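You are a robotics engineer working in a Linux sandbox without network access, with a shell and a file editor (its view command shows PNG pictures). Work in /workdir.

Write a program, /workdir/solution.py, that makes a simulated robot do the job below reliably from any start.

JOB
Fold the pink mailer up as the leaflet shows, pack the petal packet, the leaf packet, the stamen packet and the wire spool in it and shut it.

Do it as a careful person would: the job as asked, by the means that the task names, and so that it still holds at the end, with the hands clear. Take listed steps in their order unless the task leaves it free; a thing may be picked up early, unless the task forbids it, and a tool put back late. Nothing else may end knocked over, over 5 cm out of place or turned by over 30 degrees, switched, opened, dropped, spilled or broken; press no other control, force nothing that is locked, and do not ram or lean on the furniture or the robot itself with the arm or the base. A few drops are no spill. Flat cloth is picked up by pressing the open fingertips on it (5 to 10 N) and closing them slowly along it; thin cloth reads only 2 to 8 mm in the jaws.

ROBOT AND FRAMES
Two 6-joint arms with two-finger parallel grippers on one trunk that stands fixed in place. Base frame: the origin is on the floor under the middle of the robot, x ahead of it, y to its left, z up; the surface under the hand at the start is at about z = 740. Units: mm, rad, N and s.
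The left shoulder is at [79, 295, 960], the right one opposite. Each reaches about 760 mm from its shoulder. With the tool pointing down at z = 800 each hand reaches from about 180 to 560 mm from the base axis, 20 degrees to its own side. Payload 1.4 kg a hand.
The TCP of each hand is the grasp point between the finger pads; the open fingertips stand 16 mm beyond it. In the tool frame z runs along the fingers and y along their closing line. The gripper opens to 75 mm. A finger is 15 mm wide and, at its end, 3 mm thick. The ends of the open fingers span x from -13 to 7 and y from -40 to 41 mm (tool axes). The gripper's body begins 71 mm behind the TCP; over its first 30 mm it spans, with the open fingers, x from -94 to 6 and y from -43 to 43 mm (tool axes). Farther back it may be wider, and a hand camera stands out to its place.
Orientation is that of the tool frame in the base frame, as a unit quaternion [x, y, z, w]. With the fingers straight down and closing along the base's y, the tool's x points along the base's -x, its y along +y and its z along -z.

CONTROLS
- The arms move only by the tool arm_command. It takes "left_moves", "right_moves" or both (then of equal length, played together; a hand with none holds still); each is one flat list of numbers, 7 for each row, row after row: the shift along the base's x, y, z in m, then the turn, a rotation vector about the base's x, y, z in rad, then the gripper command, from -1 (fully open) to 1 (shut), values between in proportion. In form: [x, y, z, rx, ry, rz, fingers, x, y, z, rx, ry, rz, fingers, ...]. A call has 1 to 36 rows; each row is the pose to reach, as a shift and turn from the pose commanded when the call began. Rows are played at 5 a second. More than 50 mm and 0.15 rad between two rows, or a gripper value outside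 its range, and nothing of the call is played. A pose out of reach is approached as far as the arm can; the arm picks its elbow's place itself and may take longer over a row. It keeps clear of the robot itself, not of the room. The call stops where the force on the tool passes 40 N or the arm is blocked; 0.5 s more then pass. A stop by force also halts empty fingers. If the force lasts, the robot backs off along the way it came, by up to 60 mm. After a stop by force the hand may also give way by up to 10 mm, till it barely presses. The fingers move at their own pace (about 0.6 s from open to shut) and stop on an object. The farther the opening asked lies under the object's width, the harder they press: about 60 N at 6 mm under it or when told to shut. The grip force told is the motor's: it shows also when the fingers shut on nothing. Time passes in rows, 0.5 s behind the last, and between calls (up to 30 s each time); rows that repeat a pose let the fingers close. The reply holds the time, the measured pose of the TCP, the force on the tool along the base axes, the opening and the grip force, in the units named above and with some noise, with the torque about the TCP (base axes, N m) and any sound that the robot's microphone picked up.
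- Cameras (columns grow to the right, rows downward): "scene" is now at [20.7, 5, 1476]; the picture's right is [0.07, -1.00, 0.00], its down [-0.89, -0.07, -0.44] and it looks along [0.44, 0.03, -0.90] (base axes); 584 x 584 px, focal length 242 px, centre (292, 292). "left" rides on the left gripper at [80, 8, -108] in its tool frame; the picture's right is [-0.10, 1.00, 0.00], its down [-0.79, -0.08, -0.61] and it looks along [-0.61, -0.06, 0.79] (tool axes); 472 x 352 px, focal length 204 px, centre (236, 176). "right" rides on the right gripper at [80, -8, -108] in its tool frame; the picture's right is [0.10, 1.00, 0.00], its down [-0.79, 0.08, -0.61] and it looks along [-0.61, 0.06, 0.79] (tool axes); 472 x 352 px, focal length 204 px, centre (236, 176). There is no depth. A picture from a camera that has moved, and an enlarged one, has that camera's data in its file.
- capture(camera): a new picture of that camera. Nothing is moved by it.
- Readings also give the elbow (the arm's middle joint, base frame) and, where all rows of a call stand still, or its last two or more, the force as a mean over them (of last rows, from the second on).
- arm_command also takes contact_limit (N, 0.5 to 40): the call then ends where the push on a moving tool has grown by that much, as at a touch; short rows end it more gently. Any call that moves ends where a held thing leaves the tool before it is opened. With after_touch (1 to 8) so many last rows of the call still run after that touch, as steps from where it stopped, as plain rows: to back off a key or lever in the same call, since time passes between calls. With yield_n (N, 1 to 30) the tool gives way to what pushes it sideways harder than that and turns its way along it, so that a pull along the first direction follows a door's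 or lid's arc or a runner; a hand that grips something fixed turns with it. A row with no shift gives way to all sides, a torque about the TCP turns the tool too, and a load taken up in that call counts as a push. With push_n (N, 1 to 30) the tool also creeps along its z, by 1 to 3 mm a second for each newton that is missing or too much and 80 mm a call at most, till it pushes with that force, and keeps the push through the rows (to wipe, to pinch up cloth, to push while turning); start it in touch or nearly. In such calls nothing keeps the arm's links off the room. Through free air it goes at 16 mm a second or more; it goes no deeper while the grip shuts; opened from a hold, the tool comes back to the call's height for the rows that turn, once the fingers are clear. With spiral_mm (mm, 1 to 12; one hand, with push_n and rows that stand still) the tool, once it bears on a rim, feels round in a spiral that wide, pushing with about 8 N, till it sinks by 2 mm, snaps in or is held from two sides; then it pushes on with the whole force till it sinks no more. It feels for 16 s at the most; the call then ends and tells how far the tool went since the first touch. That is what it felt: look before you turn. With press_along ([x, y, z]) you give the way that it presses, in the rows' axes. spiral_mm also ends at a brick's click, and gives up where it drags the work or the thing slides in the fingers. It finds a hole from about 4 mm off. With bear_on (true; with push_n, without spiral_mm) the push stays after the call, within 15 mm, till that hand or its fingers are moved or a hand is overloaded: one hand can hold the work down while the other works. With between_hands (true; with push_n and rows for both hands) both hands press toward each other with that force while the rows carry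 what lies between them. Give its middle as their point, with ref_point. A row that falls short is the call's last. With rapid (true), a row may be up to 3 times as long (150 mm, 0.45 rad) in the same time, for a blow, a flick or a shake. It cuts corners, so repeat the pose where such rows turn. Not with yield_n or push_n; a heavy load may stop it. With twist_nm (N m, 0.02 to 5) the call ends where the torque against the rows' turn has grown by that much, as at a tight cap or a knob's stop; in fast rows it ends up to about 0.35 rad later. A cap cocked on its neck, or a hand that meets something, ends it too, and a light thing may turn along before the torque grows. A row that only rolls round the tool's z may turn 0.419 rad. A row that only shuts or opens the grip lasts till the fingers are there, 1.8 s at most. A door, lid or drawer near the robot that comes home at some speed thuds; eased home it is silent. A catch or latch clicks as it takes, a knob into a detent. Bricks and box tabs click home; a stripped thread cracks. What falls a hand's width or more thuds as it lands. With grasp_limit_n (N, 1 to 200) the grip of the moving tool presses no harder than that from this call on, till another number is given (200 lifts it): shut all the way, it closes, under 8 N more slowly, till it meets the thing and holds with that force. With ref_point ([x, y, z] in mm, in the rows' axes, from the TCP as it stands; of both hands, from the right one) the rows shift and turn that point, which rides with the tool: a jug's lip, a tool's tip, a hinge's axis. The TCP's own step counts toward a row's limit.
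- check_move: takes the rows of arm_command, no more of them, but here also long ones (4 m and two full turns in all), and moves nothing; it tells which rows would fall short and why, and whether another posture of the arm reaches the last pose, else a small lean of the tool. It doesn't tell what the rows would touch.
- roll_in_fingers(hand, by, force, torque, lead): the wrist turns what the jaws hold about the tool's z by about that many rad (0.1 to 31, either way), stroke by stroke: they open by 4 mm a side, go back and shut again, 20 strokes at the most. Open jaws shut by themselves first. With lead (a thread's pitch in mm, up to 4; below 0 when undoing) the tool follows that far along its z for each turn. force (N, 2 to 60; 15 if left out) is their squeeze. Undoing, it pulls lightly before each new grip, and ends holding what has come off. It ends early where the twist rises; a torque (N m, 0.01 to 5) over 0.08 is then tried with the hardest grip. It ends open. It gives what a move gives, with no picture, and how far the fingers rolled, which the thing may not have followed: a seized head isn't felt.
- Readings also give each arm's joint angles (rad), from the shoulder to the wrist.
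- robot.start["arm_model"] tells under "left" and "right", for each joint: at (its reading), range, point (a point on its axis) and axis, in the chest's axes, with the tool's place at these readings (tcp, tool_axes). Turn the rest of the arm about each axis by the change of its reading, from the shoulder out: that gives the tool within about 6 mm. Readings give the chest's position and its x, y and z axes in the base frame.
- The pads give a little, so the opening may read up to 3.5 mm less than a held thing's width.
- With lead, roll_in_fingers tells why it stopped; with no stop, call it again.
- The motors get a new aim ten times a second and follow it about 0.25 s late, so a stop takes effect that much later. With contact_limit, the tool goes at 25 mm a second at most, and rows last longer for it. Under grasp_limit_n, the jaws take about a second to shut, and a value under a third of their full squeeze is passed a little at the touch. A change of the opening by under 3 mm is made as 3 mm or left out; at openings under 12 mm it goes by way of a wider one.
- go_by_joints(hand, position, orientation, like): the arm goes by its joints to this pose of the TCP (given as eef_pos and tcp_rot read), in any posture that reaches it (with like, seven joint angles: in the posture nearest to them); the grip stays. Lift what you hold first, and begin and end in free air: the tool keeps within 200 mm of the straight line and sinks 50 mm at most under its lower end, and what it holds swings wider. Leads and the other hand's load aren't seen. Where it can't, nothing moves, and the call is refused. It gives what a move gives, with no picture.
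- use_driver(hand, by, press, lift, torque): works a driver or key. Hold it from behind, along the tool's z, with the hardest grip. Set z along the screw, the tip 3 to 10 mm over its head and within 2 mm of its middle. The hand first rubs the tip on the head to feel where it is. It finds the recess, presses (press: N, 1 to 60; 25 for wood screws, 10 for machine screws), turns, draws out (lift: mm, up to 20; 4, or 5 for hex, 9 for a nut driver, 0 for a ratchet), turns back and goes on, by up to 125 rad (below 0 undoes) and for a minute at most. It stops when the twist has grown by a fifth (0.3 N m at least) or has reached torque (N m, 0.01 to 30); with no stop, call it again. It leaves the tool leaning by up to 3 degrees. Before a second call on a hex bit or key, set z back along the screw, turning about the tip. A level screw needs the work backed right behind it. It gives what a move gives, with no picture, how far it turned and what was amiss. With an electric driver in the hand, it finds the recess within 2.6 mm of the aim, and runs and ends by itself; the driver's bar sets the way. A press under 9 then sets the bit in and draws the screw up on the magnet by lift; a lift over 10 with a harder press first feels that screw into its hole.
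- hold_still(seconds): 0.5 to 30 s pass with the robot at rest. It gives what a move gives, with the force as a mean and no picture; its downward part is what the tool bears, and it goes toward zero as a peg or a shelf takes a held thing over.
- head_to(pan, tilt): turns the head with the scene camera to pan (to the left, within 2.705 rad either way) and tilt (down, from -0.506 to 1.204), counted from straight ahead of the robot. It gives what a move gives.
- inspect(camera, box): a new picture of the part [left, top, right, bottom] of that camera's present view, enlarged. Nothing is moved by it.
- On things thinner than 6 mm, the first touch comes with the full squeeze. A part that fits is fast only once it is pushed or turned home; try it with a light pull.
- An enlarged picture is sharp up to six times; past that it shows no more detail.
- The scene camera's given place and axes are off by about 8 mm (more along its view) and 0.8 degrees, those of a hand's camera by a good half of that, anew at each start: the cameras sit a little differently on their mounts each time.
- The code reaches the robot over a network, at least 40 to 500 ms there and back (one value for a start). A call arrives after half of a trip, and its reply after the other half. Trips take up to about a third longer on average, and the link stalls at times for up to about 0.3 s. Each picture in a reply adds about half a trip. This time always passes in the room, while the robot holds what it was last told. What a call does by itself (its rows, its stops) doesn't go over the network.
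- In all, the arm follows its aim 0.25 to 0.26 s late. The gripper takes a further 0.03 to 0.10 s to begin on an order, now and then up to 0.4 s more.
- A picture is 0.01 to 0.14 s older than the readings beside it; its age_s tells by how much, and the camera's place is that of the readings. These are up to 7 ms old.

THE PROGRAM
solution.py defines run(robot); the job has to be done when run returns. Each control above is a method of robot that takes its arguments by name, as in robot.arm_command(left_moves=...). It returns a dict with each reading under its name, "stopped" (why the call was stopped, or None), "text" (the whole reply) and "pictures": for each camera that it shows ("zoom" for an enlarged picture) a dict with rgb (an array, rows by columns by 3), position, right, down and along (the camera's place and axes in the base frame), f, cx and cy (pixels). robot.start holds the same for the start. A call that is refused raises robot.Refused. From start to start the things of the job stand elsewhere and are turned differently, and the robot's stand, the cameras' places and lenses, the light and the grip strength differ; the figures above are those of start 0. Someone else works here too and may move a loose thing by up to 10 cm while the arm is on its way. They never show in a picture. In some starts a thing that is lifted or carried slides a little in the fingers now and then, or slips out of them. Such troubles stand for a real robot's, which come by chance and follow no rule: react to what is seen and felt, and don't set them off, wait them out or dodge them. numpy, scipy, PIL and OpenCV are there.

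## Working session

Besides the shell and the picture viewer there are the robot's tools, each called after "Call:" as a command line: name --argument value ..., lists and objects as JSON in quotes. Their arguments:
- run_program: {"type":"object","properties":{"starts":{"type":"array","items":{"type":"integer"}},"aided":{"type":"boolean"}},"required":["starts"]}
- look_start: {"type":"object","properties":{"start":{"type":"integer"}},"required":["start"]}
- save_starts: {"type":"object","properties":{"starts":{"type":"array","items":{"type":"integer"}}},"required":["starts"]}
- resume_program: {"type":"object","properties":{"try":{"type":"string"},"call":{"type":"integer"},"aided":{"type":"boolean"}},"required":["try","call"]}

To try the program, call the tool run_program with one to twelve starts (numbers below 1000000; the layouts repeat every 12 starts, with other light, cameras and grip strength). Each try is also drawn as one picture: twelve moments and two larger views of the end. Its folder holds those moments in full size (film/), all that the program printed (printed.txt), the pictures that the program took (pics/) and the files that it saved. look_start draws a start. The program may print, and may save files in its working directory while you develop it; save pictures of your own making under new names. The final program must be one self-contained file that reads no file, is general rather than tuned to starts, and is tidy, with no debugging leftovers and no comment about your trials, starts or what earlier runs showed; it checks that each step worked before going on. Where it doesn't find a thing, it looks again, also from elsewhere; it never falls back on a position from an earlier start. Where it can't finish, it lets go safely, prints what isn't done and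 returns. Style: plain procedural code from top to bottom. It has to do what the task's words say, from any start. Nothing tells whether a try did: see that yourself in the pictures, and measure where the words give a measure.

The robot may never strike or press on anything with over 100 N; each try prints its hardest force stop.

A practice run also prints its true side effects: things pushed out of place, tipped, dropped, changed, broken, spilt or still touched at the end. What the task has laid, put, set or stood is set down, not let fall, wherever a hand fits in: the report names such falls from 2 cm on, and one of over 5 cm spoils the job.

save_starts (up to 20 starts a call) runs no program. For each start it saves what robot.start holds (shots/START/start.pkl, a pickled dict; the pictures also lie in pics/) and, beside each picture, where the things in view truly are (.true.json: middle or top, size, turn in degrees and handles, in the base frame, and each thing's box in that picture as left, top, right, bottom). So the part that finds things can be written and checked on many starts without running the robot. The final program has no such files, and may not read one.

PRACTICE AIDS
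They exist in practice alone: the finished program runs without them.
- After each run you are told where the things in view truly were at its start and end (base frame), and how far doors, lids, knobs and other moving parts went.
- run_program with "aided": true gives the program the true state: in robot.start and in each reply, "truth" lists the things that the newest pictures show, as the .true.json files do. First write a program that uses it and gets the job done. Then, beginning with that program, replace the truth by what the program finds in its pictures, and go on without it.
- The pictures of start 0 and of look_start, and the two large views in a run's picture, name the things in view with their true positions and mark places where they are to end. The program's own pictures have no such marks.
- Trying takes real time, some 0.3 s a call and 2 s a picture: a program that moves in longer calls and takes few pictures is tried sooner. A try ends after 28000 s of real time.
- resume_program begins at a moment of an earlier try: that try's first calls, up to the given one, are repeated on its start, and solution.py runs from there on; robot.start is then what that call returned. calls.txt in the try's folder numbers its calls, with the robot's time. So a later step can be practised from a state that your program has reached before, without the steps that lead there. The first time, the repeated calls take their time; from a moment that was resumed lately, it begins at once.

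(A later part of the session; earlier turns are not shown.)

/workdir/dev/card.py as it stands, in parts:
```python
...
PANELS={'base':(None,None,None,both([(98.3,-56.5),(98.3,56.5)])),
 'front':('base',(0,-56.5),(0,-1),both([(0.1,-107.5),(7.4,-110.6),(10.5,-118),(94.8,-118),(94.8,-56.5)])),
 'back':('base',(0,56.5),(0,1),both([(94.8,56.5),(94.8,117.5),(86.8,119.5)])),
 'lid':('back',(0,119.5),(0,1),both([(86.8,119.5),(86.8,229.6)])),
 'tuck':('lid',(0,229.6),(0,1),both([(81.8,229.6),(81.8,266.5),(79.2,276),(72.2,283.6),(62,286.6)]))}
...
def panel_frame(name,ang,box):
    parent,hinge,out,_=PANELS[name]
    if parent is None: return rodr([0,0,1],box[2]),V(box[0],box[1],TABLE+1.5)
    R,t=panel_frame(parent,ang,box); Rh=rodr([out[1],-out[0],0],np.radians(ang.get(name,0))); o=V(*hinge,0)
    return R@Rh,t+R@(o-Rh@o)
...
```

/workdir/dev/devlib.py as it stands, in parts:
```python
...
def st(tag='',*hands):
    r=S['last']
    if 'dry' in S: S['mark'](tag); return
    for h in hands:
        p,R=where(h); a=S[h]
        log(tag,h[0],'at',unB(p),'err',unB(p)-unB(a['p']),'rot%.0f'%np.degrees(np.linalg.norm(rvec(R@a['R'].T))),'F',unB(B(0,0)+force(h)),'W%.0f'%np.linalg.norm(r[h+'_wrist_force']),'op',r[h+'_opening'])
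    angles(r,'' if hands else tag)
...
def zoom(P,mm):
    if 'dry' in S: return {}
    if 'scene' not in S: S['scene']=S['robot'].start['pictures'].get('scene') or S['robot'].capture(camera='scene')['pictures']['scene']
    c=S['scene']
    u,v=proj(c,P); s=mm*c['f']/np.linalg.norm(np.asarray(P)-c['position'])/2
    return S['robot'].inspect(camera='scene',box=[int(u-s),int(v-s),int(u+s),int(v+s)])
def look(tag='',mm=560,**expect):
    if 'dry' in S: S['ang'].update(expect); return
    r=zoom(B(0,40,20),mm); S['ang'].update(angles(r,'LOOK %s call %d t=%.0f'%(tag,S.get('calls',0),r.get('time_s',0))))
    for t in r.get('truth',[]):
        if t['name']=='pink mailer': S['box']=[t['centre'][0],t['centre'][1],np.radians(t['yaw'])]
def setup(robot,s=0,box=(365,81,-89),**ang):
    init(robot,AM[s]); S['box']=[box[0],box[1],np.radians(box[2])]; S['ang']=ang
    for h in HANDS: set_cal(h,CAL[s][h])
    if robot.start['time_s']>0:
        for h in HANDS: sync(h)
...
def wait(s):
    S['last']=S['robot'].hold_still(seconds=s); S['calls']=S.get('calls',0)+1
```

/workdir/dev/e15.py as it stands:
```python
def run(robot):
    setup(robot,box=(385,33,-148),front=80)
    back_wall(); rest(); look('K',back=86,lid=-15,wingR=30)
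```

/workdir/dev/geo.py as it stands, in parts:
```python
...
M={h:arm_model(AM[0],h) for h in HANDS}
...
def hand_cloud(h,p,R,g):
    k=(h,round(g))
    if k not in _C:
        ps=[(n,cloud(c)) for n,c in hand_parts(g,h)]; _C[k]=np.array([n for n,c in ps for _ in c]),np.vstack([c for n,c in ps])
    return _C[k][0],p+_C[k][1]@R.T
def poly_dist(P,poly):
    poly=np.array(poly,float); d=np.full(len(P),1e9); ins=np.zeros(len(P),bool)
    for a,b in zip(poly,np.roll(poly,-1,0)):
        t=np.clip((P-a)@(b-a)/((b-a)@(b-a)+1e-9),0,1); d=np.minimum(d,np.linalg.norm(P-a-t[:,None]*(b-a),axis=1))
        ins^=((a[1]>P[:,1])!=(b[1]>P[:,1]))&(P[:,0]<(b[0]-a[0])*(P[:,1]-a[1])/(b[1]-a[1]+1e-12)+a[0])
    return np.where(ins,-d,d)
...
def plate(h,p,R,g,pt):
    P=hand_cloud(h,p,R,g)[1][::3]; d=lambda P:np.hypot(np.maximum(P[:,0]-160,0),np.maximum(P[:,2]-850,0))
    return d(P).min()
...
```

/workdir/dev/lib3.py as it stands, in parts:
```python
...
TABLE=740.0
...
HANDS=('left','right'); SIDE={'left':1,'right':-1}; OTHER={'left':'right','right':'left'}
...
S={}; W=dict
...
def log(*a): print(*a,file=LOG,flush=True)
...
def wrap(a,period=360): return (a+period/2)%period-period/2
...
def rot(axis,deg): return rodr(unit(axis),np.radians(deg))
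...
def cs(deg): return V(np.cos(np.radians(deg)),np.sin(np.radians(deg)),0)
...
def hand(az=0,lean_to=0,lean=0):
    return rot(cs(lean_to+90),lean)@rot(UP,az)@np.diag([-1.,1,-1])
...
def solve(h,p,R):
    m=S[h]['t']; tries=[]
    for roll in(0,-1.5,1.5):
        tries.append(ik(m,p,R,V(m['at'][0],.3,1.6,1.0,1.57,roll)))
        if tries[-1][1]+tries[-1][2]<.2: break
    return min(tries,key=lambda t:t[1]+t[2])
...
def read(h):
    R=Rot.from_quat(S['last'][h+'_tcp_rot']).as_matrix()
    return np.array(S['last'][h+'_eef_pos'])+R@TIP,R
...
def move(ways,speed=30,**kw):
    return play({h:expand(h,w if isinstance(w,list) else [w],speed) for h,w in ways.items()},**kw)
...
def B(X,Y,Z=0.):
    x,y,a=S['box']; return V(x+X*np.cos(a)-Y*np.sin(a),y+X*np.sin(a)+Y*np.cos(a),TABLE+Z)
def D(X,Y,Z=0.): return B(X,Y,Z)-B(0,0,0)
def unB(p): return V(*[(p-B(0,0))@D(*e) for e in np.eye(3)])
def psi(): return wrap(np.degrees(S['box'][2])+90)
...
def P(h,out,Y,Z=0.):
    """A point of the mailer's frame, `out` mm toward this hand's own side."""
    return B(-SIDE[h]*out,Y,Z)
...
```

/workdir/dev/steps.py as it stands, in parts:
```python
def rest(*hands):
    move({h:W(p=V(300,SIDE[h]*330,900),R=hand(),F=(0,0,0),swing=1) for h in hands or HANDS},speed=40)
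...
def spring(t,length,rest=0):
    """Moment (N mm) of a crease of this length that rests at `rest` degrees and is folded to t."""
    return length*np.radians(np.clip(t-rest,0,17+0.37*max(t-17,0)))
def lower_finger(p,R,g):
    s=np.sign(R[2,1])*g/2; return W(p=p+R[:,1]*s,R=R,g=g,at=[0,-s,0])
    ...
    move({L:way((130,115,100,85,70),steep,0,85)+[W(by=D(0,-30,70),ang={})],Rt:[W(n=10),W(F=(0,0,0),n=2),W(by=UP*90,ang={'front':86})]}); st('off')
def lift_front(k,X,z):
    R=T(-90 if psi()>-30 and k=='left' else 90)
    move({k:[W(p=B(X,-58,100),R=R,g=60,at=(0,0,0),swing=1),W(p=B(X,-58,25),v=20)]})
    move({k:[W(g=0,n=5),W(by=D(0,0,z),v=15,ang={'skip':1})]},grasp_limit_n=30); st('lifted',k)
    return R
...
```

```bash
cd /workdir/dev; cat dry.py; cat geo.py; cat mont.py; ls ../runs
```

```text
# dry run of ../solution.py: python3 dry.py [tags to render...]
import sys,pickle
from scipy.spatial import cKDTree
src=open('/workdir/solution.py').read(); exec(src)
g=open('/workdir/dev/geo.py').read().split('\n',1)[1]; exec(g)
class Fake:
    def __init__(s):
        s.start=pickle.load(open('/workdir/shots/0/start.pkl','rb')); s.r={k:v for k,v in s.start.items() if k!='pictures'}; s.r['text']=''; s.t=0; s.n=0
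    def arm_command(s,**kw): s.n+=1; return s.r
    def hold_still(s,seconds): s.t+=seconds; return s.r
rb=Fake(); worst={}; ims=[]
def dry(rows):
    for h,rs in rows.items():
        r=rs[-1]; a=S[h]; q=r['qd']-FLEX*grav(a['m'],r['qd'])-BACK*r['s']; p,R=fk(a['m'],q)
        rb.r[h+'_joint angles']=list(np.insert(q,2,0)); rb.r[h+'_eef_pos']=p-R@TIP; rb.r[h+'_tcp_rot']=Rot.from_matrix(R).as_quat(); rb.r[h+'_opening']=r['g']
    rb.t+=len(rs)*.2+.8
    for i in range(len(rs)):
        cur={h:(rows[h][i] if h in rows else S[h]) for h in HANDS}; cl={}
        for h in HANDS:
            r=cur[h]; p,R=fk(S[h]['t'],r['qd']); N,Pp=hand_cloud(h,p,R,r['g']); pt=fk(S[h]['t'],r['qd'],True)[3]; cl[h]=(hand_cloud(h,*r['cmd'],r['g'])[1][::3],Pp[::3])
            if h not in rows: continue
            d=plate(h,*r['cmd'],r['g'],pt)
            if d<25: worst[h[0]+' plate']=min(worst.get(h[0]+' plate',99),round(d))
            for k,v in clear(h,p,R,r['g'],r.get('ang'),lim=2).items():
                if 'tip' not in k: worst[h[0]+' '+k]=min(worst.get(h[0]+' '+k,99),v)
        d=min(cKDTree(cl['left'][k]).query(cl['right'][k],distance_upper_bound=60)[0].min() for k in(0,1))
        if d<40: worst['hands']=min(worst.get('hands',99),round(d))
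def mark(tag):
    print(tag,'t=%.0f n=%d'%(rb.t,rb.n),dict(worst)); worst.clear()
    if str(tag) in sys.argv[1:]:
        hs=[(h,*fk(S[h]['t'],S[h]['qd']),S[h]['g']) for h in HANDS]
        ims.append(np.vstack([render(hs,S['ang'],180,55,size=400,scale=.7),render(hs,S['ang'],90,10,size=400,scale=.7)]))
S['dry']=dry; S['mark']=mark
_e=expand
def expand(h,way,speed):
    out=[]; a=S[h]; keep={k:a[k] for k in('p','R','g','F','qd','at')}
    for w in way:
        rs=_e(h,[w],speed)
        for r in rs:
            if 'ang' in w and r is rs[-1]: last=r['ang']={**S['ang'],**w['ang']}
            elif 'ang' in w: r['ang']={'skip':1}
        a.update({k:rs[-1][k] for k in keep}); out+=rs
    a.update(keep); return out
_c=clear
def clear(h,p,R,g,ang=None,lim=8): return {} if ang and 'skip' in ang else _c(h,p,R,g,ang,lim)
run(rb); mark('end')
if ims: cv2.imwrite('/workdir/v.png',np.hstack(ims))
exec(open('/workdir/dev/lib3.py').read().replace("LOG=open('log.txt','w') if __name__!='__main__' else None","LOG=None")); exec(open('/workdir/dev/cal_const.py').read()); exec(open('/workdir/dev/card.py').read())
M={h:arm_model(AM[0],h) for h in HANDS}
def hand_parts(g,h='left'):
    U=[0,20,28,40,60,75]; XL=[-5,-22,-29,-40,-65,-94]; T=np.interp(U,[0,28,75],[3,7,22]); parts=[]; w=56-g/6
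    for s in(1,-1):
        for i in range(5):
            parts.append(('fing' if i else 'tip',[(x,s*(g/2+t),-U[j]) for j in(i,i+1) for x,t in((6,0),(6,T[j]),(XL[j],T[j]*.8),(XL[j],0))]))
    parts.append(('body',[(x,y,-u) for u in(78,105) for x,y in((10,-w),(10,w),(-94,w),(-94,-w))]))
    parts.append(('wrist',[(x,y,-u) for u in(105,250) for x,y in((-14,-28),(-14,28),(-85,28),(-85,-28))]))
    c=8 if h=='left' else -8
    parts.append(('cam',[(x,c+y,-u) for u in(108,142) for x,y in((98,-13),(98,13),(64,13),(64,-13))]))
    parts.append(('rod',[(x,c*.5+y,-u) for u in(119,129) for x,y in((64,-5),(64,5),(-14,5),(-14,-5))]))
    return [(n,np.array(p,float)) for n,p in parts]
def cloud(c,step=5):
    n=[max(2,int(np.linalg.norm(c[i]-c[0])/step)+2) for i in(1,3,4)]
    a,b,d=np.meshgrid(*[np.linspace(0,1,k) for k in n],indexing='ij'); m=(a%1==0)|(b%1==0)|(d%1==0); a,b,d=a[m,None],b[m,None],d[m,None]
    q=lambda k:(c[k]*(1-a)+c[k+1]*a)*(1-b)+(c[k+3]*(1-a)+c[k+2]*a)*b
    return q(0)*(1-d)+q(4)*d
_C={}
def hand_cloud(h,p,R,g):
    k=(h,round(g))
    if k not in _C:
        ps=[(n,cloud(c)) for n,c in hand_parts(g,h)]; _C[k]=np.array([n for n,c in ps for _ in c]),np.vstack([c for n,c in ps])
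    return _C[k][0],p+_C[k][1]@R.T
def poly_dist(P,poly):
    poly=np.array(poly,float); d=np.full(len(P),1e9); ins=np.zeros(len(P),bool)
    for a,b in zip(poly,np.roll(poly,-1,0)):
        t=np.clip((P-a)@(b-a)/((b-a)@(b-a)+1e-9),0,1); d=np.minimum(d,np.linalg.norm(P-a-t[:,None]*(b-a),axis=1))
        ins^=((a[1]>P[:,1])!=(b[1]>P[:,1]))&(P[:,0]<(b[0]-a[0])*(P[:,1]-a[1])/(b[1]-a[1]+1e-12)+a[0])
    return np.where(ins,-d,d)
def clear(h,p,R,g,ang=None,lim=8):
    N,P=hand_cloud(h,p,R,g); out={}
    for n in PANELS:
        Rp,t=panel_frame(n,S.get('ang',{}) if ang is None else ang,S['box']); Q=(P-t)@Rp; m=abs(Q[:,2])<lim+2
        if not m.any(): continue
        e=poly_dist(Q[m,:2],PANELS[n][3]); z=abs(Q[m,2])-1.5
        d=np.where(z<1.2,np.where(e<0,e,e),np.hypot(np.maximum(e,0),z)); d=np.where((z<1.2)&(e<0)&(N[m]=='tip'),z,d)
        for part in set(N[m][d<lim]): out[n+'/'+part]=round(d[N[m]==part].min())
    for part in set(N[P[:,2]<TABLE+lim]): out['table/'+part]=round(P[N==part,2].min()-TABLE)
    return out
def reach(h,p,R,q=None):
    m=M[h]; best=None
    for q0 in([q] if q is not None else [])+[m['at']]:
        qq,e,er=ik(m,p,R,q0); e+=er
        if best is None or e<best[1]-.1: best=qq,e
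        if e<.5: break
    q,e=best; pt=fk(m,q,True)[3]; mg=np.minimum(q-m['rng'][:,0],m['rng'][:,1]-q)
    return q,e,mg,pt
def plate(h,p,R,g,pt):
    P=hand_cloud(h,p,R,g)[1][::3]; d=lambda P:np.hypot(np.maximum(P[:,0]-160,0),np.maximum(P[:,2]-850,0))
    return d(P).min()
def report(tag,h,p,R,g=0,ang=None,lim=6):
    q,e,mg,pt=reach(h,p,R); j=mg.argmin()
    print(tag,h[0],'OK' if e<1 else 'ERR%.0f'%e,'j%d m%.2f'%(j,mg[j]),'plate%.0f'%plate(h,p,R,g,pt),clear(h,p,R,g,ang,lim))
def render(hands,ang,az=200,el=35,size=480,scale=.8,ctr=None):
    a,e=np.radians(az),np.radians(el); v=V(np.cos(a)*np.cos(e),np.sin(a)*np.cos(e),np.sin(e)); r=unit(np.cross(UP,v)); u=np.cross(v,r); ctr=B(0,0,60) if ctr is None else ctr
    pts=[];col=[]
    for n in PANELS:
        Rp,t=panel_frame(n,ang,S['box']); poly=np.array(PANELS[n][3]); lo,hi=poly.min(0),poly.max(0); G=np.stack(np.meshgrid(np.arange(lo[0],hi[0],1.),np.arange(lo[1],hi[1],1.)),-1).reshape(-1,2)
        d=poly_dist(G,poly); G=G[d<0]; pts.append(t+np.c_[G,0*G[:,0]]@Rp.T); col.append(np.where(d[d<0,None]>-1.5,V(90,60,130),V(200,170,245)*(.65+.35*abs(Rp[:,2]@unit(V(.3,.5,1))))))
    for h,p,R,g in hands:
        for n,c in hand_parts(g,h):
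            P=cloud(c,1.2); pts.append(p+P@R.T); k=V(110,110,110)+(V(60,0,0) if h=='left' else V(0,50,0)); col.append(k*(.55+.6*((P-P.mean(0))@R.T@unit(V(.3,.2,1))/60+.5).clip(0,1))[:,None])
        pt=reach(h,p,R)[3]
        for i in range(1,4):
            P=pt[i]+np.linspace(0,1,300)[:,None]*(pt[i+1]-pt[i]); pts.append(P); col.append(np.zeros_like(P))
    P=np.vstack(pts)-ctr; C=np.vstack(col); o=np.argsort(P@v); x=(size/2+scale*P[o]@r).astype(int); y=(size/2-scale*P[o]@u).astype(int); m=(x>=0)&(x<size-1)&(y>=0)&(y<size-1)
    im=np.full((size,size,3),235,np.uint8)
    for dx,dy in((1,0),(0,1),(0,0)): im[y[m]+dy,x[m]+dx]=C[o][m].clip(0,255)
    return im
import sys,glob,os
from PIL import Image,ImageDraw
# mont.py RUN cols size [ids or pattern...]
run=sys.argv[1]
d=sorted(glob.glob('/workdir/runs/*'))[-1] if run=='last' else glob.glob(f'/workdir/runs/{run}*')[0]
cols=int(sys.argv[2]); sz=int(sys.argv[3])
fs=[f for f in sorted(glob.glob(d+'/pics/*.png')) if not os.path.basename(f).startswith('000')]
a=sys.argv[4:]
if a:
    if ':' in a[0]:
        i,j=a[0].split(':'); fs=fs[int(i) if i else None:int(j) if j else None]
    else: fs=[f for f in fs if any((x.isdigit() and int(os.path.basename(f).split('_')[0])==int(x)) or (not x.isdigit() and x in f) for x in a)]
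rows=(len(fs)+cols-1)//cols
W=Image.new('RGB',(cols*sz,rows*sz))
for i,f in enumerate(fs):
    m=Image.open(f).convert('RGB'); k=sz/max(m.size); m=m.resize((int(m.size[0]*k),int(m.size[1]*k)),Image.LANCZOS)
    ImageDraw.Draw(m).text((3,3),os.path.basename(f)[:-4],fill=(255,255,0))
    W.paste(m,((i%cols)*sz,(i//cols)*sz))
W.save('/workdir/v.png'); print(d,len(fs))
002_start0
003_start0
004_start0
004_start1
005_start0
005_start5
006_start0
007_start0
008_start0
009_start0
010_start0
011_start0
012_start0
013_start0
014_start0
015_start0
016_start0
017_start0
018_start0
019_start0
020_start0
021_start0
```

View /workdir/start0/pics/000_scene.png

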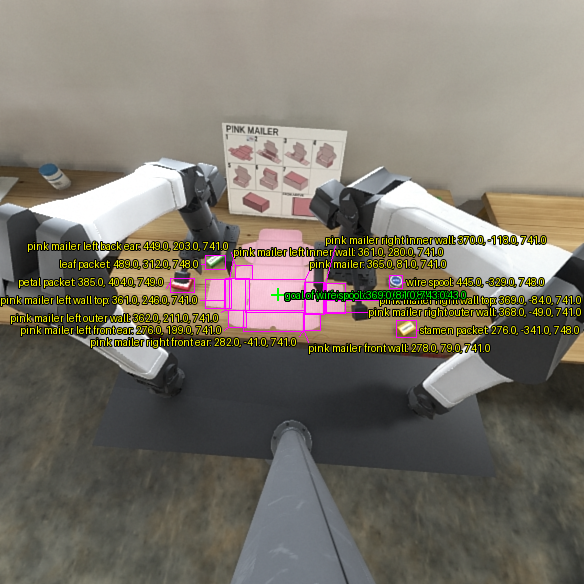

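```bash
cd /workdir; ls runs/021_start0 runs/021_start0/pics; cat runs/021_start0/log.txt | grep -v '^ *$' | tail -40; nproc; free -g
```

```text
runs/021_start0:
calls.txt
film
film.png
log.txt
pics
printed.txt
solution.py

runs/021_start0/pics:
071_zoom.json
071_zoom.png
090_scene.json
090_scene.png
091_zoom.json
091_zoom.png
096_zoom.json
096_zoom.png
102_zoom.json
102_zoom.png
107_zoom.json
107_zoom.png
112_zoom.json
112_zoom.png
118_zoom.json
118_zoom.png
95 l at [-60.7 -40.   84.8] err [-0.7  1.3  0.4] rot1 F [-0.2  4.2  0.2] W7 op 74.8
95 r at [ 2.7 30.4 -0.2] err [ 2.7  4.4 -1.2] rot1 F [ -0.7  -0.9 -18.9] W22 op 0.0
     front=85 
back l at [ -62.7 -121.4   27.8] err [-2.7  3.6  2.8] rot1 F [-0.1 -2.1  0.8] W2 op 0.0
     front=41 
100 l at [-60.6 -49.8  51.5] err [-0.6  2.3  2.1] rot1 F [-0.3  4.3 -1.2] W7 op 0.0
100 r at [ 2.8 30.3 -0.2] err [ 2.8  4.3 -1.2] rot1 F [ -0.7  -0.9 -18.9] W20 op 0.0
     front=92 
130 l at [-60.8 -28.7  39.7] err [-0.8  0.  -1.2] rot1 F [ 0.2  2.9 -2.3] W4 op 0.0
130 r at [ 2.8 30.3 -0.2] err [ 2.8  4.3 -1.2] rot1 F [ -0.7  -0.9 -18.9] W21 op 0.0
     front=120 
145 l at [-60.6 -18.9  31.9] err [-0.6  0.5 -0.4] rot1 F [ 0.2  2.2 -3.9] W8 op 0.0
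145 r at [ 2.  30.3  0.3] err [ 2.   4.3 -0.7] rot1 F [ -0.7  -1.  -19. ] W21 op 0.0
     front=135 
held l at [-60.3 -18.   31.5] err [-0.3  1.5 -0.8] rot0 F [ 0.   1.6 -3.4] W7 op 0.0
held r at [ 2.  30.7  0.3] err [ 2.   4.7 -0.7] rot1 F [ -0.7  -1.1 -19.3] W21 op 0.0
     frontearL=-3 frontearR=-3 
    off front=80 frontearL=-1 frontearR=-1 
    LOOK F call 15 t=0  
ready r at [150.6 173.1   8.1] err [-1.4  1.1 -0.9] rot0 F [1.9 0.7 2.6] W3 op 0.0
lifted l at [-22.7 -56.3 108. ] err [ 2.3  1.7 -2. ] rot1 F [-0.5 -0.5  0.7] W2 op 2.2
     front=75 [([387.0, 32.0, 810.0], -148.0, 15)]
under r at [ 91.2 164.   23.1] err [ 15.2   9.  -18.9] rot5 F [-2.8 -2.6  0.8] W7 op 0.0
     front=83 wingR=3 [([402.0, 60.0, 813.0], -144.0, 11)]
put l at [-40.1 -69.6  29.1] err [-15.1 -11.6   4.1] rot5 F [ 3.1  2.6 -5.2] W8 op 2.5
     front=101 wingR=8 back=2 outerR=2 [([400.0, 57.0, 751.0], -142.0, 7)]
hold l at [-26.1 -57.2   2.8] err [-1.1  0.8 -2.2] rot1 F [ -0.1  -2.6 -17. ] W20 op 74.8
     front=80 wingR=1 back=0 outerR=0 [([407.0, 58.0, 741.0], -139.0, 0)]
55 l at [-26.2 -57.    3.2] err [-1.2  1.  -1.8] rot1 F [ -0.1  -2.6 -17.3] W21 op 74.8
55 r at [ 68.8 108.7  79.3] err [-3.2 -4.3  7.5] rot2 F [-2.4 -1.  -1.9] W5 op 0.0
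100 l at [-26.2 -57.    3.2] err [-1.2  1.  -1.8] rot1 F [ -0.1  -2.6 -17.3] W21 op 74.8
100 r at [78.6 37.7 74.3] err [  6.6 -11.1  -5.1] rot3 F [0.5 0.1 0.5] W3 op 0.0
130 l at [-26.2 -57.    3.2] err [-1.2  1.  -1.8] rot1 F [ -0.1  -2.6 -17.3] W20 op 74.8
130 r at [80.6  7.9 47.4] err [ 8.6 -9.9 -9.5] rot3 F [3.9 1.4 4.5] W3 op 0.0
145 l at [-26.2 -57.    3.2] err [-1.2  1.  -1.8] rot1 F [ -0.1  -2.6 -17.3] W20 op 74.8
145 r at [94.2  4.5 22.9] err [ 22.2  -4.6 -19. ] rot6 F [-1.4 -0.7 -1.3] W2 op 0.0
held l at [-25.8 -57.3   3.3] err [-0.8  0.7 -1.7] rot1 F [ -0.1  -2.6 -17.4] W20 op 74.8
held r at [92.8  4.3 23.5] err [ 20.8  -4.9 -18.5] rot5 F [ 0.3 -0.1  0.4] W2 op 0.0
off r at [159.9  91.7 104. ] err [-2.1  0.2  3.8] rot1 F [2.  0.3 0.6] W3 op 0.0
    LOOK K call 29 t=0  
2
               total        used        free      shared  buff/cache   available
Mem:               3           0           3           0           0           3
Swap:              0           0           0
```

```bash
cd /workdir; python3 dev/mont.py 021_start0 3 400 71 91 96 102 112 118
```

```text
/workdir/runs/021_start0 6
```

View /workdir/v.png

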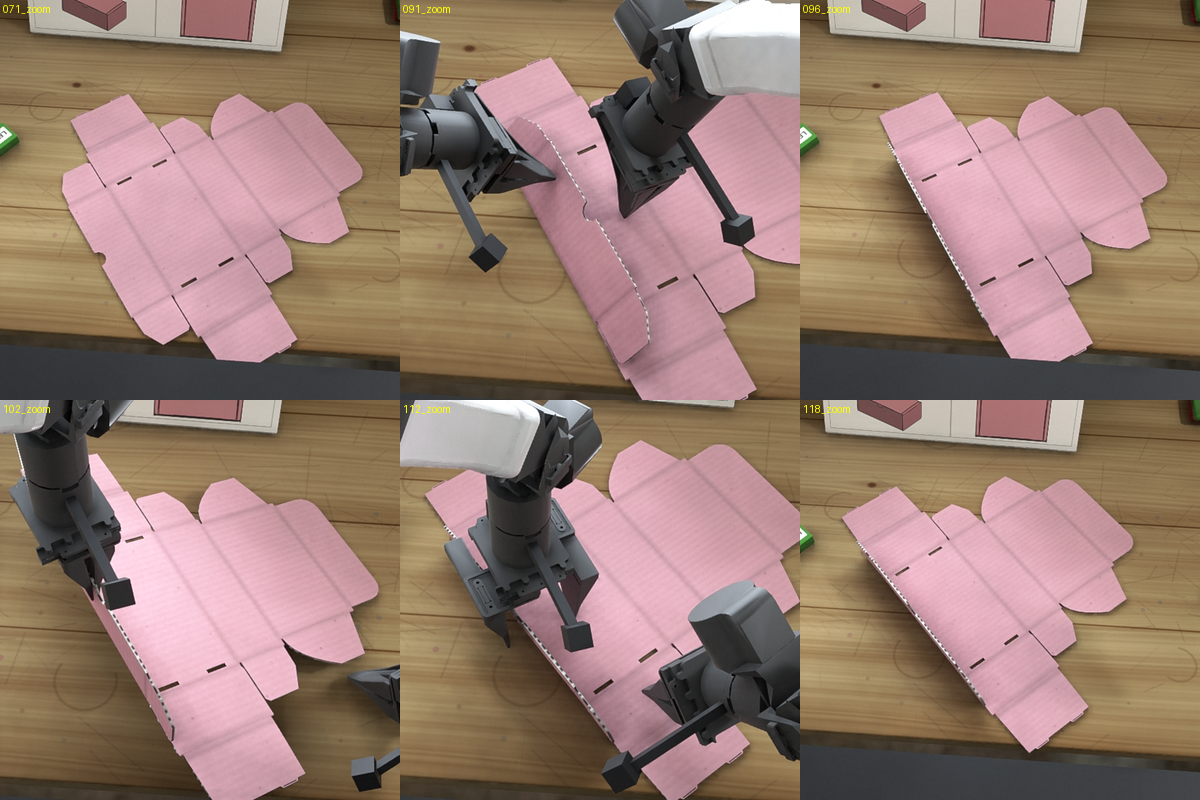

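```bash
cd /workdir/dev
cat > opt.py <<'E'
exec(open('/workdir/dev/geo.py').read())
from scipy.spatial import cKDTree
from scipy.optimize import minimize
def T(az=0,lean_to=0,lean=0): return hand(psi()+az,psi()+lean_to,lean)
def arc(hinge,way,t,r,off):
    c,s=cs(t)[:2]; return hinge+way*(r*c+off*s),1.5+r*s-off*c
for h in HANDS: S[h]=dict(t=M[h],m=M[h])
def card_tree(ang,skip=()):
    pts=[]
    for n in PANELS:
        if n in skip: continue
        Rp,t=panel_frame(n,ang,S['box']); poly=np.array(PANELS[n][3]); lo,hi=poly.min(0),poly.max(0)
        G=np.stack(np.meshgrid(np.linspace(lo[0],hi[0],int((hi[0]-lo[0])/3)+2),np.linspace(lo[1],hi[1],int((hi[1]-lo[1])/3)+2)),-1).reshape(-1,2)
        G=G[poly_dist(G,poly)<.5]; pts.append(t+np.c_[G,0*G[:,0]]@Rp.T)
    return cKDTree(np.vstack(pts))
def margins(h,p,R,g,tree,other=None,near=30):
    P0=hand_cloud(h,np.zeros(3),np.eye(3),g)[1][::2]; P=p+P0@R.T; u=-P0[:,2]; m=u>near
    w=np.maximum(1,70/u[m])
    q,e,er=solve(h,p,R); mg=np.minimum(q-M[h]['rng'][:,0],M[h]['rng'][:,1]-q)
    d=dict(card=((tree.query(P[m],distance_upper_bound=60)[0]-2.5)*w).min(),table=((P[m,2]-TABLE-3)*w).min(),joint=mg.min()*100-5*(e+er),plate=plate(h,p,R,g,None)-20)
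    if other is not None: d['hands']=other.query(P,distance_upper_bound=90)[0].min()-25
    return {k:min(v,50) for k,v in d.items()}
def other_tree(h,p,R,g): return cKDTree(hand_cloud(h,p,R,g)[1])
def search(h,p,g,ang,other=None,n=400,top=3,rng=((-180,180),(-180,180),(0,80)),skip=()):
    tree=card_tree(ang,skip); rs=np.random.RandomState(0); out=[]
    pp=p if callable(p) else (lambda R:p)
    def f(x):
        R=T(*x); d=np.array(list(margins(h,pp(R),R,g,tree,other).values())); return np.log(np.exp(-d/3+(-d/3).min()*0).sum()+1e-300)*3 if d.min()>-300 else -d.min()
    X=[[rs.uniform(*r) for r in rng] for _ in range(n)]; X.sort(key=f)
    for x in X[:top]:
        r=minimize(f,x,method='Nelder-Mead',options=dict(maxfev=70,initial_simplex=np.array(x)+np.vstack([np.zeros(3),np.eye(3)*10]))); R=T(*r.x)
        out.append((round(-r.fun),np.round(wrap(r.x)).astype(int).tolist(),{k:round(v) for k,v in margins(h,pp(R),R,g,tree,other).items()}))
    return sorted(out,key=lambda o:-o[0])
def show(tag,h,p,R,g,ang,other=None,skip=()):
    d=margins(h,p,R,g,card_tree(ang,skip),other); print(tag,' '.join('%s%d'%(k[0],v) for k,v in d.items()),end=' | ')
def box(x,y,ps): S['box']=[x,y,np.radians(ps-90)]
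E
cat > t4.py <<'E'
exec(open('/workdir/dev/opt.py').read())
def lf(p,R,g=75): return p+R[:,1]*np.sign(R[2,1])*g/2
for ps,xc,yc in((-60,385,33),(-45,385,33),(-30,385,33),(-30,385,80),(-15,385,33),(0,385,33),(0,385,0),(0,350,0)):
    box(xc,yc,ps); print(ps,xc,yc)
    Rs=T(0,-90,68)
    for nm,p,R in(('rdy',B(158,172,8),Rs),('in',B(78,165,12),Rs),('110',B(74,*arc(56.5,1,110,80,3)),rot(D(1,0),44)@Rs)):
        show(nm,'right',lf(p,R),R,75,{},skip=[n for n in PANELS if n!='base'])
    for nm,p,R in(('Lg',B(-25,-58,25),T(90)),('Lg',B(-25,-58,25),T(-90)),('Lup',B(-25,-58,125),T(90,0,10)),('Lup',B(-25,-58,125),T(-90,0,10))): show(nm,'left',p,R,3,{},skip=[n for n in PANELS if n!='base'])
    print()
E
time python3 t4.py
```

```text
-60 385 33
rdy c50 t12 j-46 p-20 | in c50 t16 j-18 p31 | 110 c50 t46 j26 p-10 | Lg c50 t50 j50 p50 | Lg c50 t50 j6 p50 | Lup c50 t50 j17 p50 | Lup c50 t50 j9 p50 | 
-45 385 33
rdy c50 t12 j23 p50 | in c50 t16 j27 p50 | 110 c50 t46 j4 p0 | Lg c50 t50 j50 p50 | Lg c50 t50 j36 p50 | Lup c50 t50 j20 p50 | Lup c50 t50 j23 p50 | 
-30 385 33
rdy c50 t12 j44 p50 | in c50 t16 j50 p50 | 110 c50 t46 j6 p24 | Lg c50 t50 j42 p50 | Lg c50 t50 j50 p50 | Lup c50 t50 j24 p50 | Lup c50 t50 j22 p50 | 
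-30 385 80
rdy c50 t12 j50 p50 | in c50 t16 j50 p50 | 110 c50 t46 j14 p24 | Lg c50 t50 j50 p50 | Lg c50 t50 j50 p50 | Lup c50 t50 j28 p50 | Lup c50 t50 j28 p50 | 
-15 385 33
rdy c50 t12 j33 p50 | in c50 t16 j43 p50 | 110 c50 t46 j25 p50 | Lg c50 t50 j11 p50 | Lg c50 t50 j50 p50 | Lup c50 t50 j14 p50 | Lup c50 t50 j22 p50 | 
0 385 33
rdy c50 t12 j1 p50 | in c50 t16 j32 p50 | 110 c50 t46 j50 p50 | Lg c50 t50 j-53 p50 | Lg c50 t50 j50 p50 | Lup c50 t50 j-38 p50 | Lup c50 t50 j23 p50 | 
0 385 0
rdy c50 t12 j-242 p50 | in c50 t16 j30 p50 | 110 c50 t46 j46 p50 | Lg c50 t50 j-72 p50 | Lg c50 t50 j50 p50 | Lup c50 t50 j-57 p50 | Lup c50 t50 j17 p50 | 
0 350 0
rdy c50 t12 j28 p50 | in c50 t16 j31 p50 | 110 c50 t46 j43 p50 | Lg c50 t50 j-89 p50 | Lg c50 t50 j50 p50 | Lup c50 t50 j-72 p50 | Lup c50 t50 j25 p50 | 
real	0m0.864s
user	0m0.858s
sys	0m0.102s
```

```bash
cd /workdir/dev; cat > t4.py <<'E'
exec(open('/workdir/dev/opt.py').read())
for ps,xc,yc in((-45,385,40),(-20,375,50)):
    box(xc,yc,ps); print(ps,xc,yc)
    Rh=T(-90,180,15); ph=B(-25,*arc(-56.5,-1,75,25,0)); o=other_tree('left',ph,Rh,3); show('hold','left',ph,Rh,3,{},skip=[n for n in PANELS if n!='base']); print()
    for t,lid in((55,0),(90,0),(120,-8),(147,-35)):
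        for r in search('right',B(60,*arc(56.5,1,t,52,6)),0,dict(front=75,back=t,lid=lid,wingR=10),o,n=300,top=2): print(t,r)
E
time python3 t4.py
```

```text
-45 385 40
hold c50 t50 j34 p50 | 
55 (14, [90, -179, 15], {'card': 16, 'table': 50, 'joint': 50, 'plate': 50, 'hands': 16})
55 (12, [26, -155, 32], {'card': 15, 'table': 50, 'joint': 50, 'plate': 50, 'hands': 14})
90 (36, [69, -20, 61], {'card': 38, 'table': 40, 'joint': 43, 'plate': 50, 'hands': 50})
90 (36, [93, -20, 61], {'card': 38, 'table': 40, 'joint': 43, 'plate': 50, 'hands': 50})
120 (45, [62, -27, 49], {'card': 50, 'table': 50, 'joint': 50, 'plate': 50, 'hands': 50})
120 (45, [41, -29, 41], {'card': 50, 'table': 50, 'joint': 50, 'plate': 50, 'hands': 50})
147 (39, [83, -9, 48], {'card': 50, 'table': 43, 'joint': 47, 'plate': 50, 'hands': 41})
147 (36, [58, -33, 51], {'card': 49, 'table': 38, 'joint': 50, 'plate': 50, 'hands': 38})
-20 375 50
hold c50 t50 j50 p36 | 
55 (14, [90, -179, 15], {'card': 16, 'table': 50, 'joint': 50, 'plate': 50, 'hands': 16})
55 (12, [26, -155, 32], {'card': 15, 'table': 50, 'joint': 50, 'plate': 50, 'hands': 14})
90 (28, [32, -45, 56], {'card': 29, 'table': 32, 'joint': 37, 'plate': 50, 'hands': 50})
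90 (18, [-46, -35, 51], {'card': 20, 'table': 22, 'joint': 24, 'plate': 50, 'hands': 50})
120 (45, [45, -44, 52], {'card': 50, 'table': 50, 'joint': 50, 'plate': 50, 'hands': 50})
120 (45, [43, -42, 48], {'card': 50, 'table': 50, 'joint': 50, 'plate': 50, 'hands': 50})
147 (35, [53, -37, 51], {'card': 47, 'table': 38, 'joint': 44, 'plate': 50, 'hands': 37})
147 (33, [39, -35, 43], {'card': 50, 'table': 36, 'joint': 45, 'plate': 50, 'hands': 35})
real	1m9.592s
user	1m9.729s
sys	0m0.056s
```

```bash
cd /workdir/dev; cat > t4.py <<'E'
exec(open('/workdir/dev/opt.py').read())
box(385,40,-45)
Rh=T(-90,180,15); ph=B(-25,*arc(-56.5,-1,75,25,0)); o=other_tree('left',ph,Rh,3)
for t,X in((55,60),(62,60),(62,75)):
    for r in search('right',B(X,*arc(56.5,1,t,52,6)),0,dict(front=75,back=t,lid=0,wingR=10),o,n=200,top=3,rng=((-60,120),(-80,0),(50,80))): print(t,X,r)
for x in((0,-45,68),(0,-40,62),(20,-35,62),(60,-20,62)):
  for t in(55,62,75,90,110): show('%s %d'%(x,t),'right',B(60,*arc(56.5,1,t,52,6)),T(*x),0,dict(front=75,back=t,lid=0,wingR=10),o); print()
E
time python3 t4.py
```

```text
55 60 (4, [-17, -25, 51], {'card': 5, 'table': 11, 'joint': 50, 'plate': 50, 'hands': 50})
55 60 (4, [2, -21, 50], {'card': 5, 'table': 9, 'joint': 50, 'plate': 50, 'hands': 50})
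55 60 (0, [-3, -5, 41], {'card': 0, 'table': 35, 'joint': 25, 'plate': 50, 'hands': 50})
62 60 (9, [66, -24, 73], {'card': 11, 'table': 11, 'joint': 19, 'plate': 50, 'hands': 50})
62 60 (8, [-12, -26, 51], {'card': 9, 'table': 12, 'joint': 50, 'plate': 50, 'hands': 50})
62 60 (8, [9, -18, 49], {'card': 9, 'table': 13, 'joint': 43, 'plate': 50, 'hands': 50})
62 75 (13, [-21, -25, 51], {'card': 14, 'table': 18, 'joint': 50, 'plate': 50, 'hands': 50})
62 75 (13, [5, -15, 48], {'card': 13, 'table': 17, 'joint': 42, 'plate': 50, 'hands': 50})
62 75 (11, [66, -24, 72], {'card': 13, 'table': 13, 'joint': 21, 'plate': 50, 'hands': 50})
(0, -45, 68) 55 c10 t-29 j31 p50 h50 | 
(0, -45, 68) 62 c5 t-25 j31 p50 h50 | 
(0, -45, 68) 75 c12 t-20 j32 p50 h50 | 
(0, -45, 68) 90 c28 t-16 j33 p50 h50 | 
(0, -45, 68) 110 c29 t-18 j35 p50 h50 | 
(0, -40, 62) 55 c2 t-18 j39 p50 h50 | 
(0, -40, 62) 62 c1 t-15 j39 p50 h50 | 
(0, -40, 62) 75 c9 t-9 j40 p50 h50 | 
(0, -40, 62) 90 c26 t-6 j40 p50 h50 | 
(0, -40, 62) 110 c37 t-7 j41 p50 h50 | 
(20, -35, 62) 55 c-1 t-11 j39 p50 h50 | 
(20, -35, 62) 62 c4 t-7 j39 p50 h50 | 
(20, -35, 62) 75 c16 t-2 j39 p50 h50 | 
(20, -35, 62) 90 c33 t1 j39 p50 h50 | 
(20, -35, 62) 110 c49 t0 j40 p50 h50 | 
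(60, -20, 62) 55 c-1 t11 j23 p50 h50 | 
(60, -20, 62) 62 c-1 t15 j26 p50 h50 | 
(60, -20, 62) 75 c19 t21 j31 p50 h50 | 
(60, -20, 62) 90 c43 t24 j39 p50 h50 | 
(60, -20, 62) 110 c50 t23 j40 p50 h50 | 
real	0m15.648s
user	0m15.785s
sys	0m0.052s
```

```bash
cd /workdir/dev; python3 - <<'E'
s=open('steps.py').read()
i=s.index('def lift_front')
s=s[:i]+'''def front_grip(k,X,t=90,lift=0,F=0):
    """Way point of the hand that has the front wall between its jaws, the wall folded by t degrees."""
    return W(p=B(X,*arc(-56.5,-1,t,24,0))+UP*lift,R=T(-90*SIDE[k],180,90-t),at=(0,0,0),F=-UP*F,ang={'skip':1})
def take_front(k,X):
    w=front_grip(k,X,min(90,S['ang']['front']+4)); back=-w['R'][:,2]
    move({k:[W(p=w['p']+back*80,R=w['R'],g=60,at=(0,0,0),swing=1),W(p=w['p'],v=20)]})
    move({k:W(g=0,n=5)},grasp_limit_n=40); st('took',k)
def drop_front(k):
    move({k:[W(F=(0,0,0),n=2),W(g=50,n=3),W(by=-S[k]['R'][:,2]*85,v=20)]})
def back_wall():
    L,Rt=HANDS; no={'skip':1}; X=25
    take_front(L,X); move({L:W(front_grip(L,X,90,100),v=15)})
    S['box']=[395,40,np.radians(-45-90)]; Rs=T(0,-90,68)
    move({L:W(front_grip(L,X,90,100),v=12)}); st('carried',L)
    move({Rt:[W(lower_finger(B(165,168,70),Rs,75),swing=1),W(lower_finger(B(158,168,8),Rs,75),v=20)]}); st('ready',Rt); zoom(B(0,60,40),450)
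    move({Rt:[W(lower_finger(B(*p),Rs,75),v=10,ang=no) for p in((112,168,8),(76,162,12))]}); st('under',Rt); zoom(B(0,60,40),450)
    move({L:[W(front_grip(L,X,95),v=15),W(F=-UP*12,n=3)]}); st('put',L); zoom(B(0,60,40),450)
    def push(t,r,rest): return (spring(t,205,rest)+24*cs(t)[0])/r*D(0,*cs(90+t)[:2])
    def side(ts,rest=0):
        r=lambda t:np.interp(t,[10,80],[105,80])
        return [W(lower_finger(B(74,*arc(56.5,1,t,r(t),3)),rot(D(1,0),max(0,t-25)*.6)@Rs,75),F=push(t,r(t),rest),v=12,ang={'wingR':15,'back':t}) for t in ts]
    for ts in((20,35,50),(65,80,100)): move({Rt:side(ts)}); st(ts[-1],L,Rt)
    zoom(B(0,0,60),400); wait(2)
    move({Rt:side((80,65,50),55)+[W(by=D(85,0,0),F=(0,0,0),ang={})]}); st('off',Rt); S['ang'].update(back=50,wingR=10,front=75)
    def behind(ts,rest):
        return [W(p=B(50,*arc(56.5,1,t,54,6)),R=T(66,-24,np.interp(t,[55,75,110,140],[72,64,52,46])),g=0,F=push(t,54,rest),v=12,ang={'back':t,'lid':min(0,112-t)}) for t in ts]
    w=behind([50],99)[0]
    move({Rt:[W(p=B(190,160,60),R=w['R'],g=0,at=(0,0,0),swing=1),W(p=B(50,150,47)),W(p=w['p'],v=15)],L:front_grip(L,X,78,0,12)}); st('behind',Rt); zoom(B(0,60,60),450)
    for ts in((60,72,85,100),(110,120,130),(138,147)): move({Rt:behind(ts,55)}); st(ts[-1],L,Rt)
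    zoom(B(0,0,60),400); wait(6); st('held',L,Rt)
    move({Rt:behind((130,115,100,85,70),85)+[W(by=D(60,70,10),F=(0,0,0),ang={})]}); st('off',Rt); S['ang'].update(back=86,lid=-15)
    drop_front(L)
'''
open('steps.py','w').write(s)
E
./mk.sh lib3.py cal_const.py card.py devlib.py steps.py e15.py; python3 dry.py 100 behind 147; grep UNREACH log.txt | head
```

```text
took t=8 n=2 {'l front/fing': -17}
carried t=13 n=4 {'hands': 5}
ready t=19 n=5 {'hands': 19}
under t=22 n=6 {}
put t=25 n=7 {}
50 t=29 n=8 {'r wingR/fing': -25, 'hands': 39, 'r wingR/body': 1}
100 t=33 n=9 {'hands': 1, 'r wingR/body': -5, 'r wingR/fing': -18}
off t=40 n=10 {'hands': 1, 'r wingR/body': -3, 'r wingR/fing': -20}
UNREACHABLE right [ 373.8 -207.5  800. ] 51 15 [-1.3 11.3 13.4 14.8  5.8 -8.9]Traceback (most recent call last):
  File "/workdir/dev/dry.py", line 46, in <module>
    run(rb); mark('end')
    ~~~^^^^
  File "<string>", line 317, in run
  File "<string>", line 310, in back_wall
  File "<string>", line 136, in move
  File "/workdir/dev/dry.py", line 38, in expand
    rs=_e(h,[w],speed)
  File "<string>", line 95, in expand
AssertionError
grep: log.txt: No such file or directory
```

```bash
cd /workdir/dev; cat > t4.py <<'E'
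exec(open('/workdir/dev/opt.py').read())
box(395,40,-45)
Rh=T(-90,180,15); ph=B(-25,*arc(-56.5,-1,75,25,0)); o=other_tree('left',ph,Rh,3)
for p,x in((B(170,130,60),(30,-60,66)),(B(170,130,60),(10,-80,66)),(B(120,150,50),(45,-45,70)),(B(50,150,47),(66,-24,72)),(B(50,150,47),(55,-35,72)),(B(50,150,47),(45,-45,72)),(B(50,95,42),(45,-45,72)),(B(50,95,42),(55,-35,72)),(B(50,95,42),(66,-24,72))):
  for t in(45,55): show('%s %s %d'%(unB(p),x,t),'right',p,T(*x),0,dict(front=75,back=t,lid=0,wingR=10),o)
  print()
E
time python3 t4.py
```

```text
[170. 130.  60.] (30, -60, 66) 45 c50 t37 j33 p50 h50 | [170. 130.  60.] (30, -60, 66) 55 c50 t37 j33 p50 h50 | 
[170. 130.  60.] (10, -80, 66) 45 c50 t37 j32 p28 h50 | [170. 130.  60.] (10, -80, 66) 55 c50 t37 j32 p28 h50 | 
[120. 150.  50.] (45, -45, 70) 45 c39 t21 j25 p50 h50 | [120. 150.  50.] (45, -45, 70) 55 c50 t21 j25 p50 h50 | 
[ 50. 150.  47.] (66, -24, 72) 45 c10 t14 j-32 p50 h50 | [ 50. 150.  47.] (66, -24, 72) 55 c42 t14 j-32 p50 h50 | 
[ 50. 150.  47.] (55, -35, 72) 45 c9 t14 j23 p50 h50 | [ 50. 150.  47.] (55, -35, 72) 55 c37 t14 j23 p50 h50 | 
[ 50. 150.  47.] (45, -45, 72) 45 c8 t14 j22 p50 h50 | [ 50. 150.  47.] (45, -45, 72) 55 c32 t14 j22 p50 h50 | 
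[50. 95. 42.] (45, -45, 72) 45 c-2 t9 j25 p50 h50 | [50. 95. 42.] (45, -45, 72) 55 c-1 t9 j25 p50 h50 | 
[50. 95. 42.] (55, -35, 72) 45 c-3 t9 j21 p50 h50 | [50. 95. 42.] (55, -35, 72) 55 c0 t9 j21 p50 h50 | 
[50. 95. 42.] (66, -24, 72) 45 c-1 t9 j4 p50 h50 | [50. 95. 42.] (66, -24, 72) 55 c0 t9 j4 p50 h50 | 
real	0m0.738s
user	0m0.882s
sys	0m0.036s
```

```bash
cd /workdir/dev; python3 - <<'E'
s=open('steps.py').read()
s=s.replace("no={'skip':1}; X=25","no={'skip':1}; X=-20")
s=s.replace("R=T(66,-24,np.interp(t,[55,75,110,140],[72,64,52,46]))","R=T(52,-38,np.interp(t,[55,75,110,140],[72,64,52,46]))").replace("W(p=B(50,*arc(56.5,1,t,54,6))","W(p=B(40,*arc(56.5,1,t,54,6))")
s=s.replace("[W(p=B(190,160,60),R=w['R'],g=0,at=(0,0,0),swing=1),W(p=B(50,150,47)),","[W(p=B(165,140,60),R=T(30,-60,66),g=0,at=(0,0,0),swing=1),W(p=B(45,150,47),R=w['R']),")
open('steps.py','w').write(s)
E
cat > e15.py <<'E'
def run(robot):
    setup(robot,box=(385,33,-148),front=80)
    if 'dry' in S: rest(); st('rest')
    back_wall(); rest(); look('K',back=86,lid=-15,wingR=30)
E
./mk.sh lib3.py cal_const.py card.py devlib.py steps.py e15.py; python3 dry.py 100 behind 147
```

```text
rest t=3 n=1 {}
took t=11 n=3 {'l front/fing': -17}
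carried t=15 n=5 {}
ready t=21 n=6 {}
under t=25 n=7 {}
put t=28 n=8 {}
50 t=31 n=9 {'r wingR/fing': -25, 'r wingR/body': 1}
100 t=35 n=10 {'r wingR/body': -5, 'r wingR/fing': -18, 'hands': 1}
off t=42 n=11 {'hands': 2, 'r wingR/body': -3, 'r wingR/fing': -20}
behind t=48 n=12 {'r lid/body': -23, 'r wingR/body': -10}
100 t=51 n=13 {'r lid/body': -9, 'r wingR/body': 1}
130 t=54 n=14 {}
147 t=56 n=15 {}
held t=62 n=15 {}
off t=68 n=16 {}
end t=76 n=18 {'l front/fing': -18}
```

View /workdir/v.png

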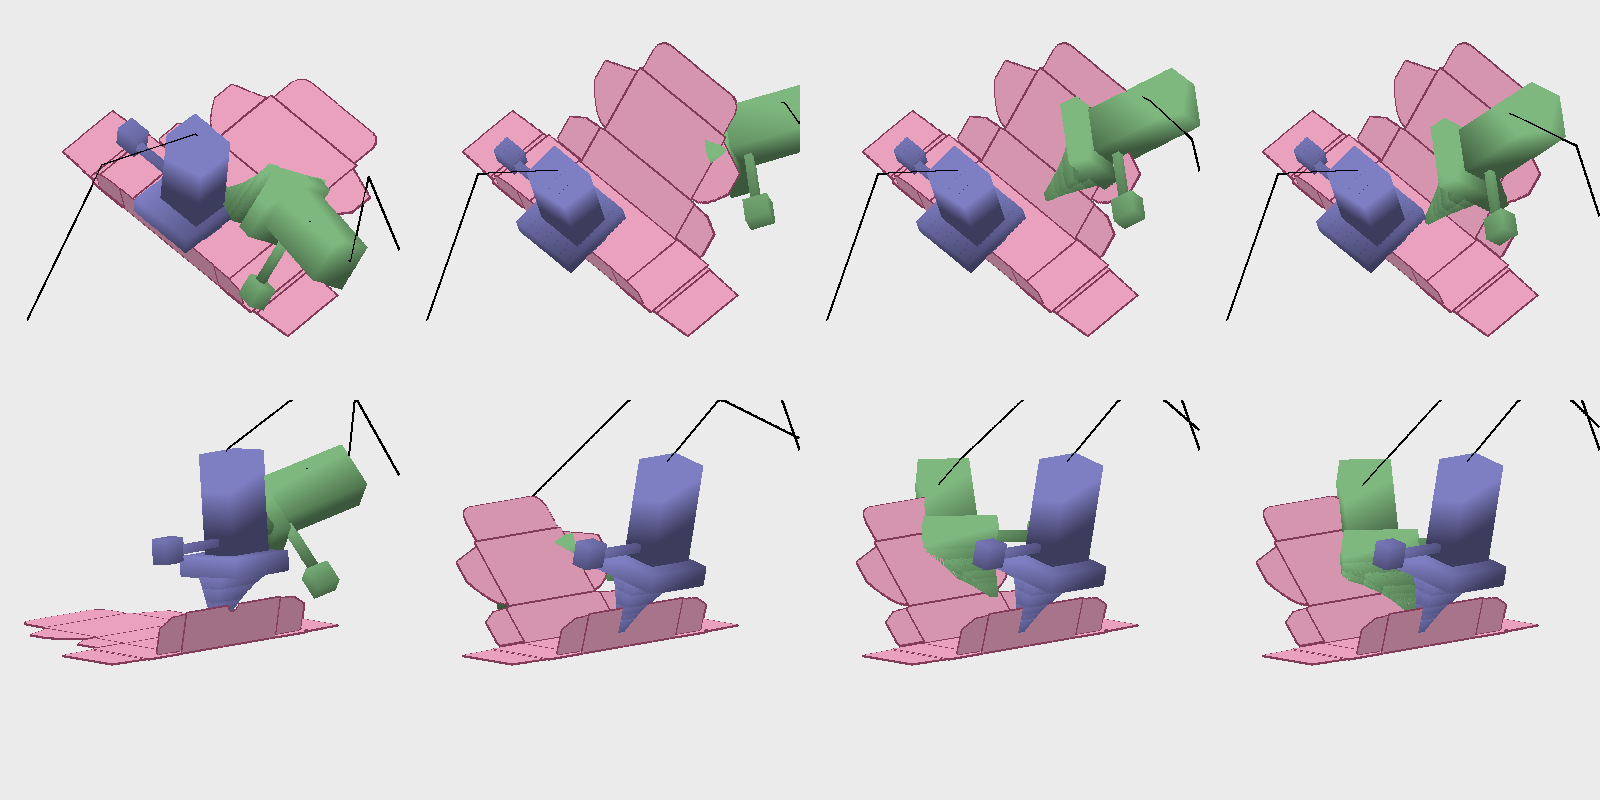

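```bash
cd /workdir/dev; python3 - <<'E'
s=open('steps.py').read()
s=s.replace("def front_grip(k,X,t=90,lift=0,F=0):","def front_grip(k,X,t=90,lift=0,F=0):").replace("R=T(-90*SIDE[k],180,90-t)","R=T(S['flare'],180,90-t)")
s=s.replace("def take_front(k,X):\n","def take_front(k,X,flare):\n    S['flare']=flare\n").replace("take_front(L,X);","take_front(L,X,90);").replace("X=-20","X=-15")
s=s.replace("[55,75,110,140],[72,64,52,46]","[65,85,110,140],[73,64,52,46]")
s=s.replace("for ts in((20,35,50),(65,80,100)): move({Rt:side(ts)}); st(ts[-1],L,Rt)","for ts,t in(((20,35,50),95),((65,80,100),85)): move({Rt:side(ts),L:W(front_grip(L,X,t,0,12),n=6)}); st(ts[-1],L,Rt)")
open('steps.py','w').write(s)
E
./mk.sh lib3.py cal_const.py card.py devlib.py steps.py e15.py; python3 dry.py
```

```text
rest t=3 n=1 {}
took t=9 n=3 {'l front/fing': -17}
carried t=13 n=5 {}
ready t=19 n=6 {}
under t=22 n=7 {}
put t=25 n=8 {}
50 t=29 n=9 {'r wingR/fing': -25, 'r wingR/body': 1}
100 t=33 n=10 {'r wingR/body': -5, 'r wingR/fing': -18, 'hands': 32}
off t=40 n=11 {'r wingR/body': -3, 'r wingR/fing': -20}
behind t=45 n=12 {'r lid/body': -23, 'r wingR/body': -10}
100 t=49 n=13 {'r lid/body': -3}
130 t=52 n=14 {}
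147 t=54 n=15 {}
held t=60 n=15 {}
off t=66 n=16 {}
end t=72 n=18 {'l front/fing': -18}
```

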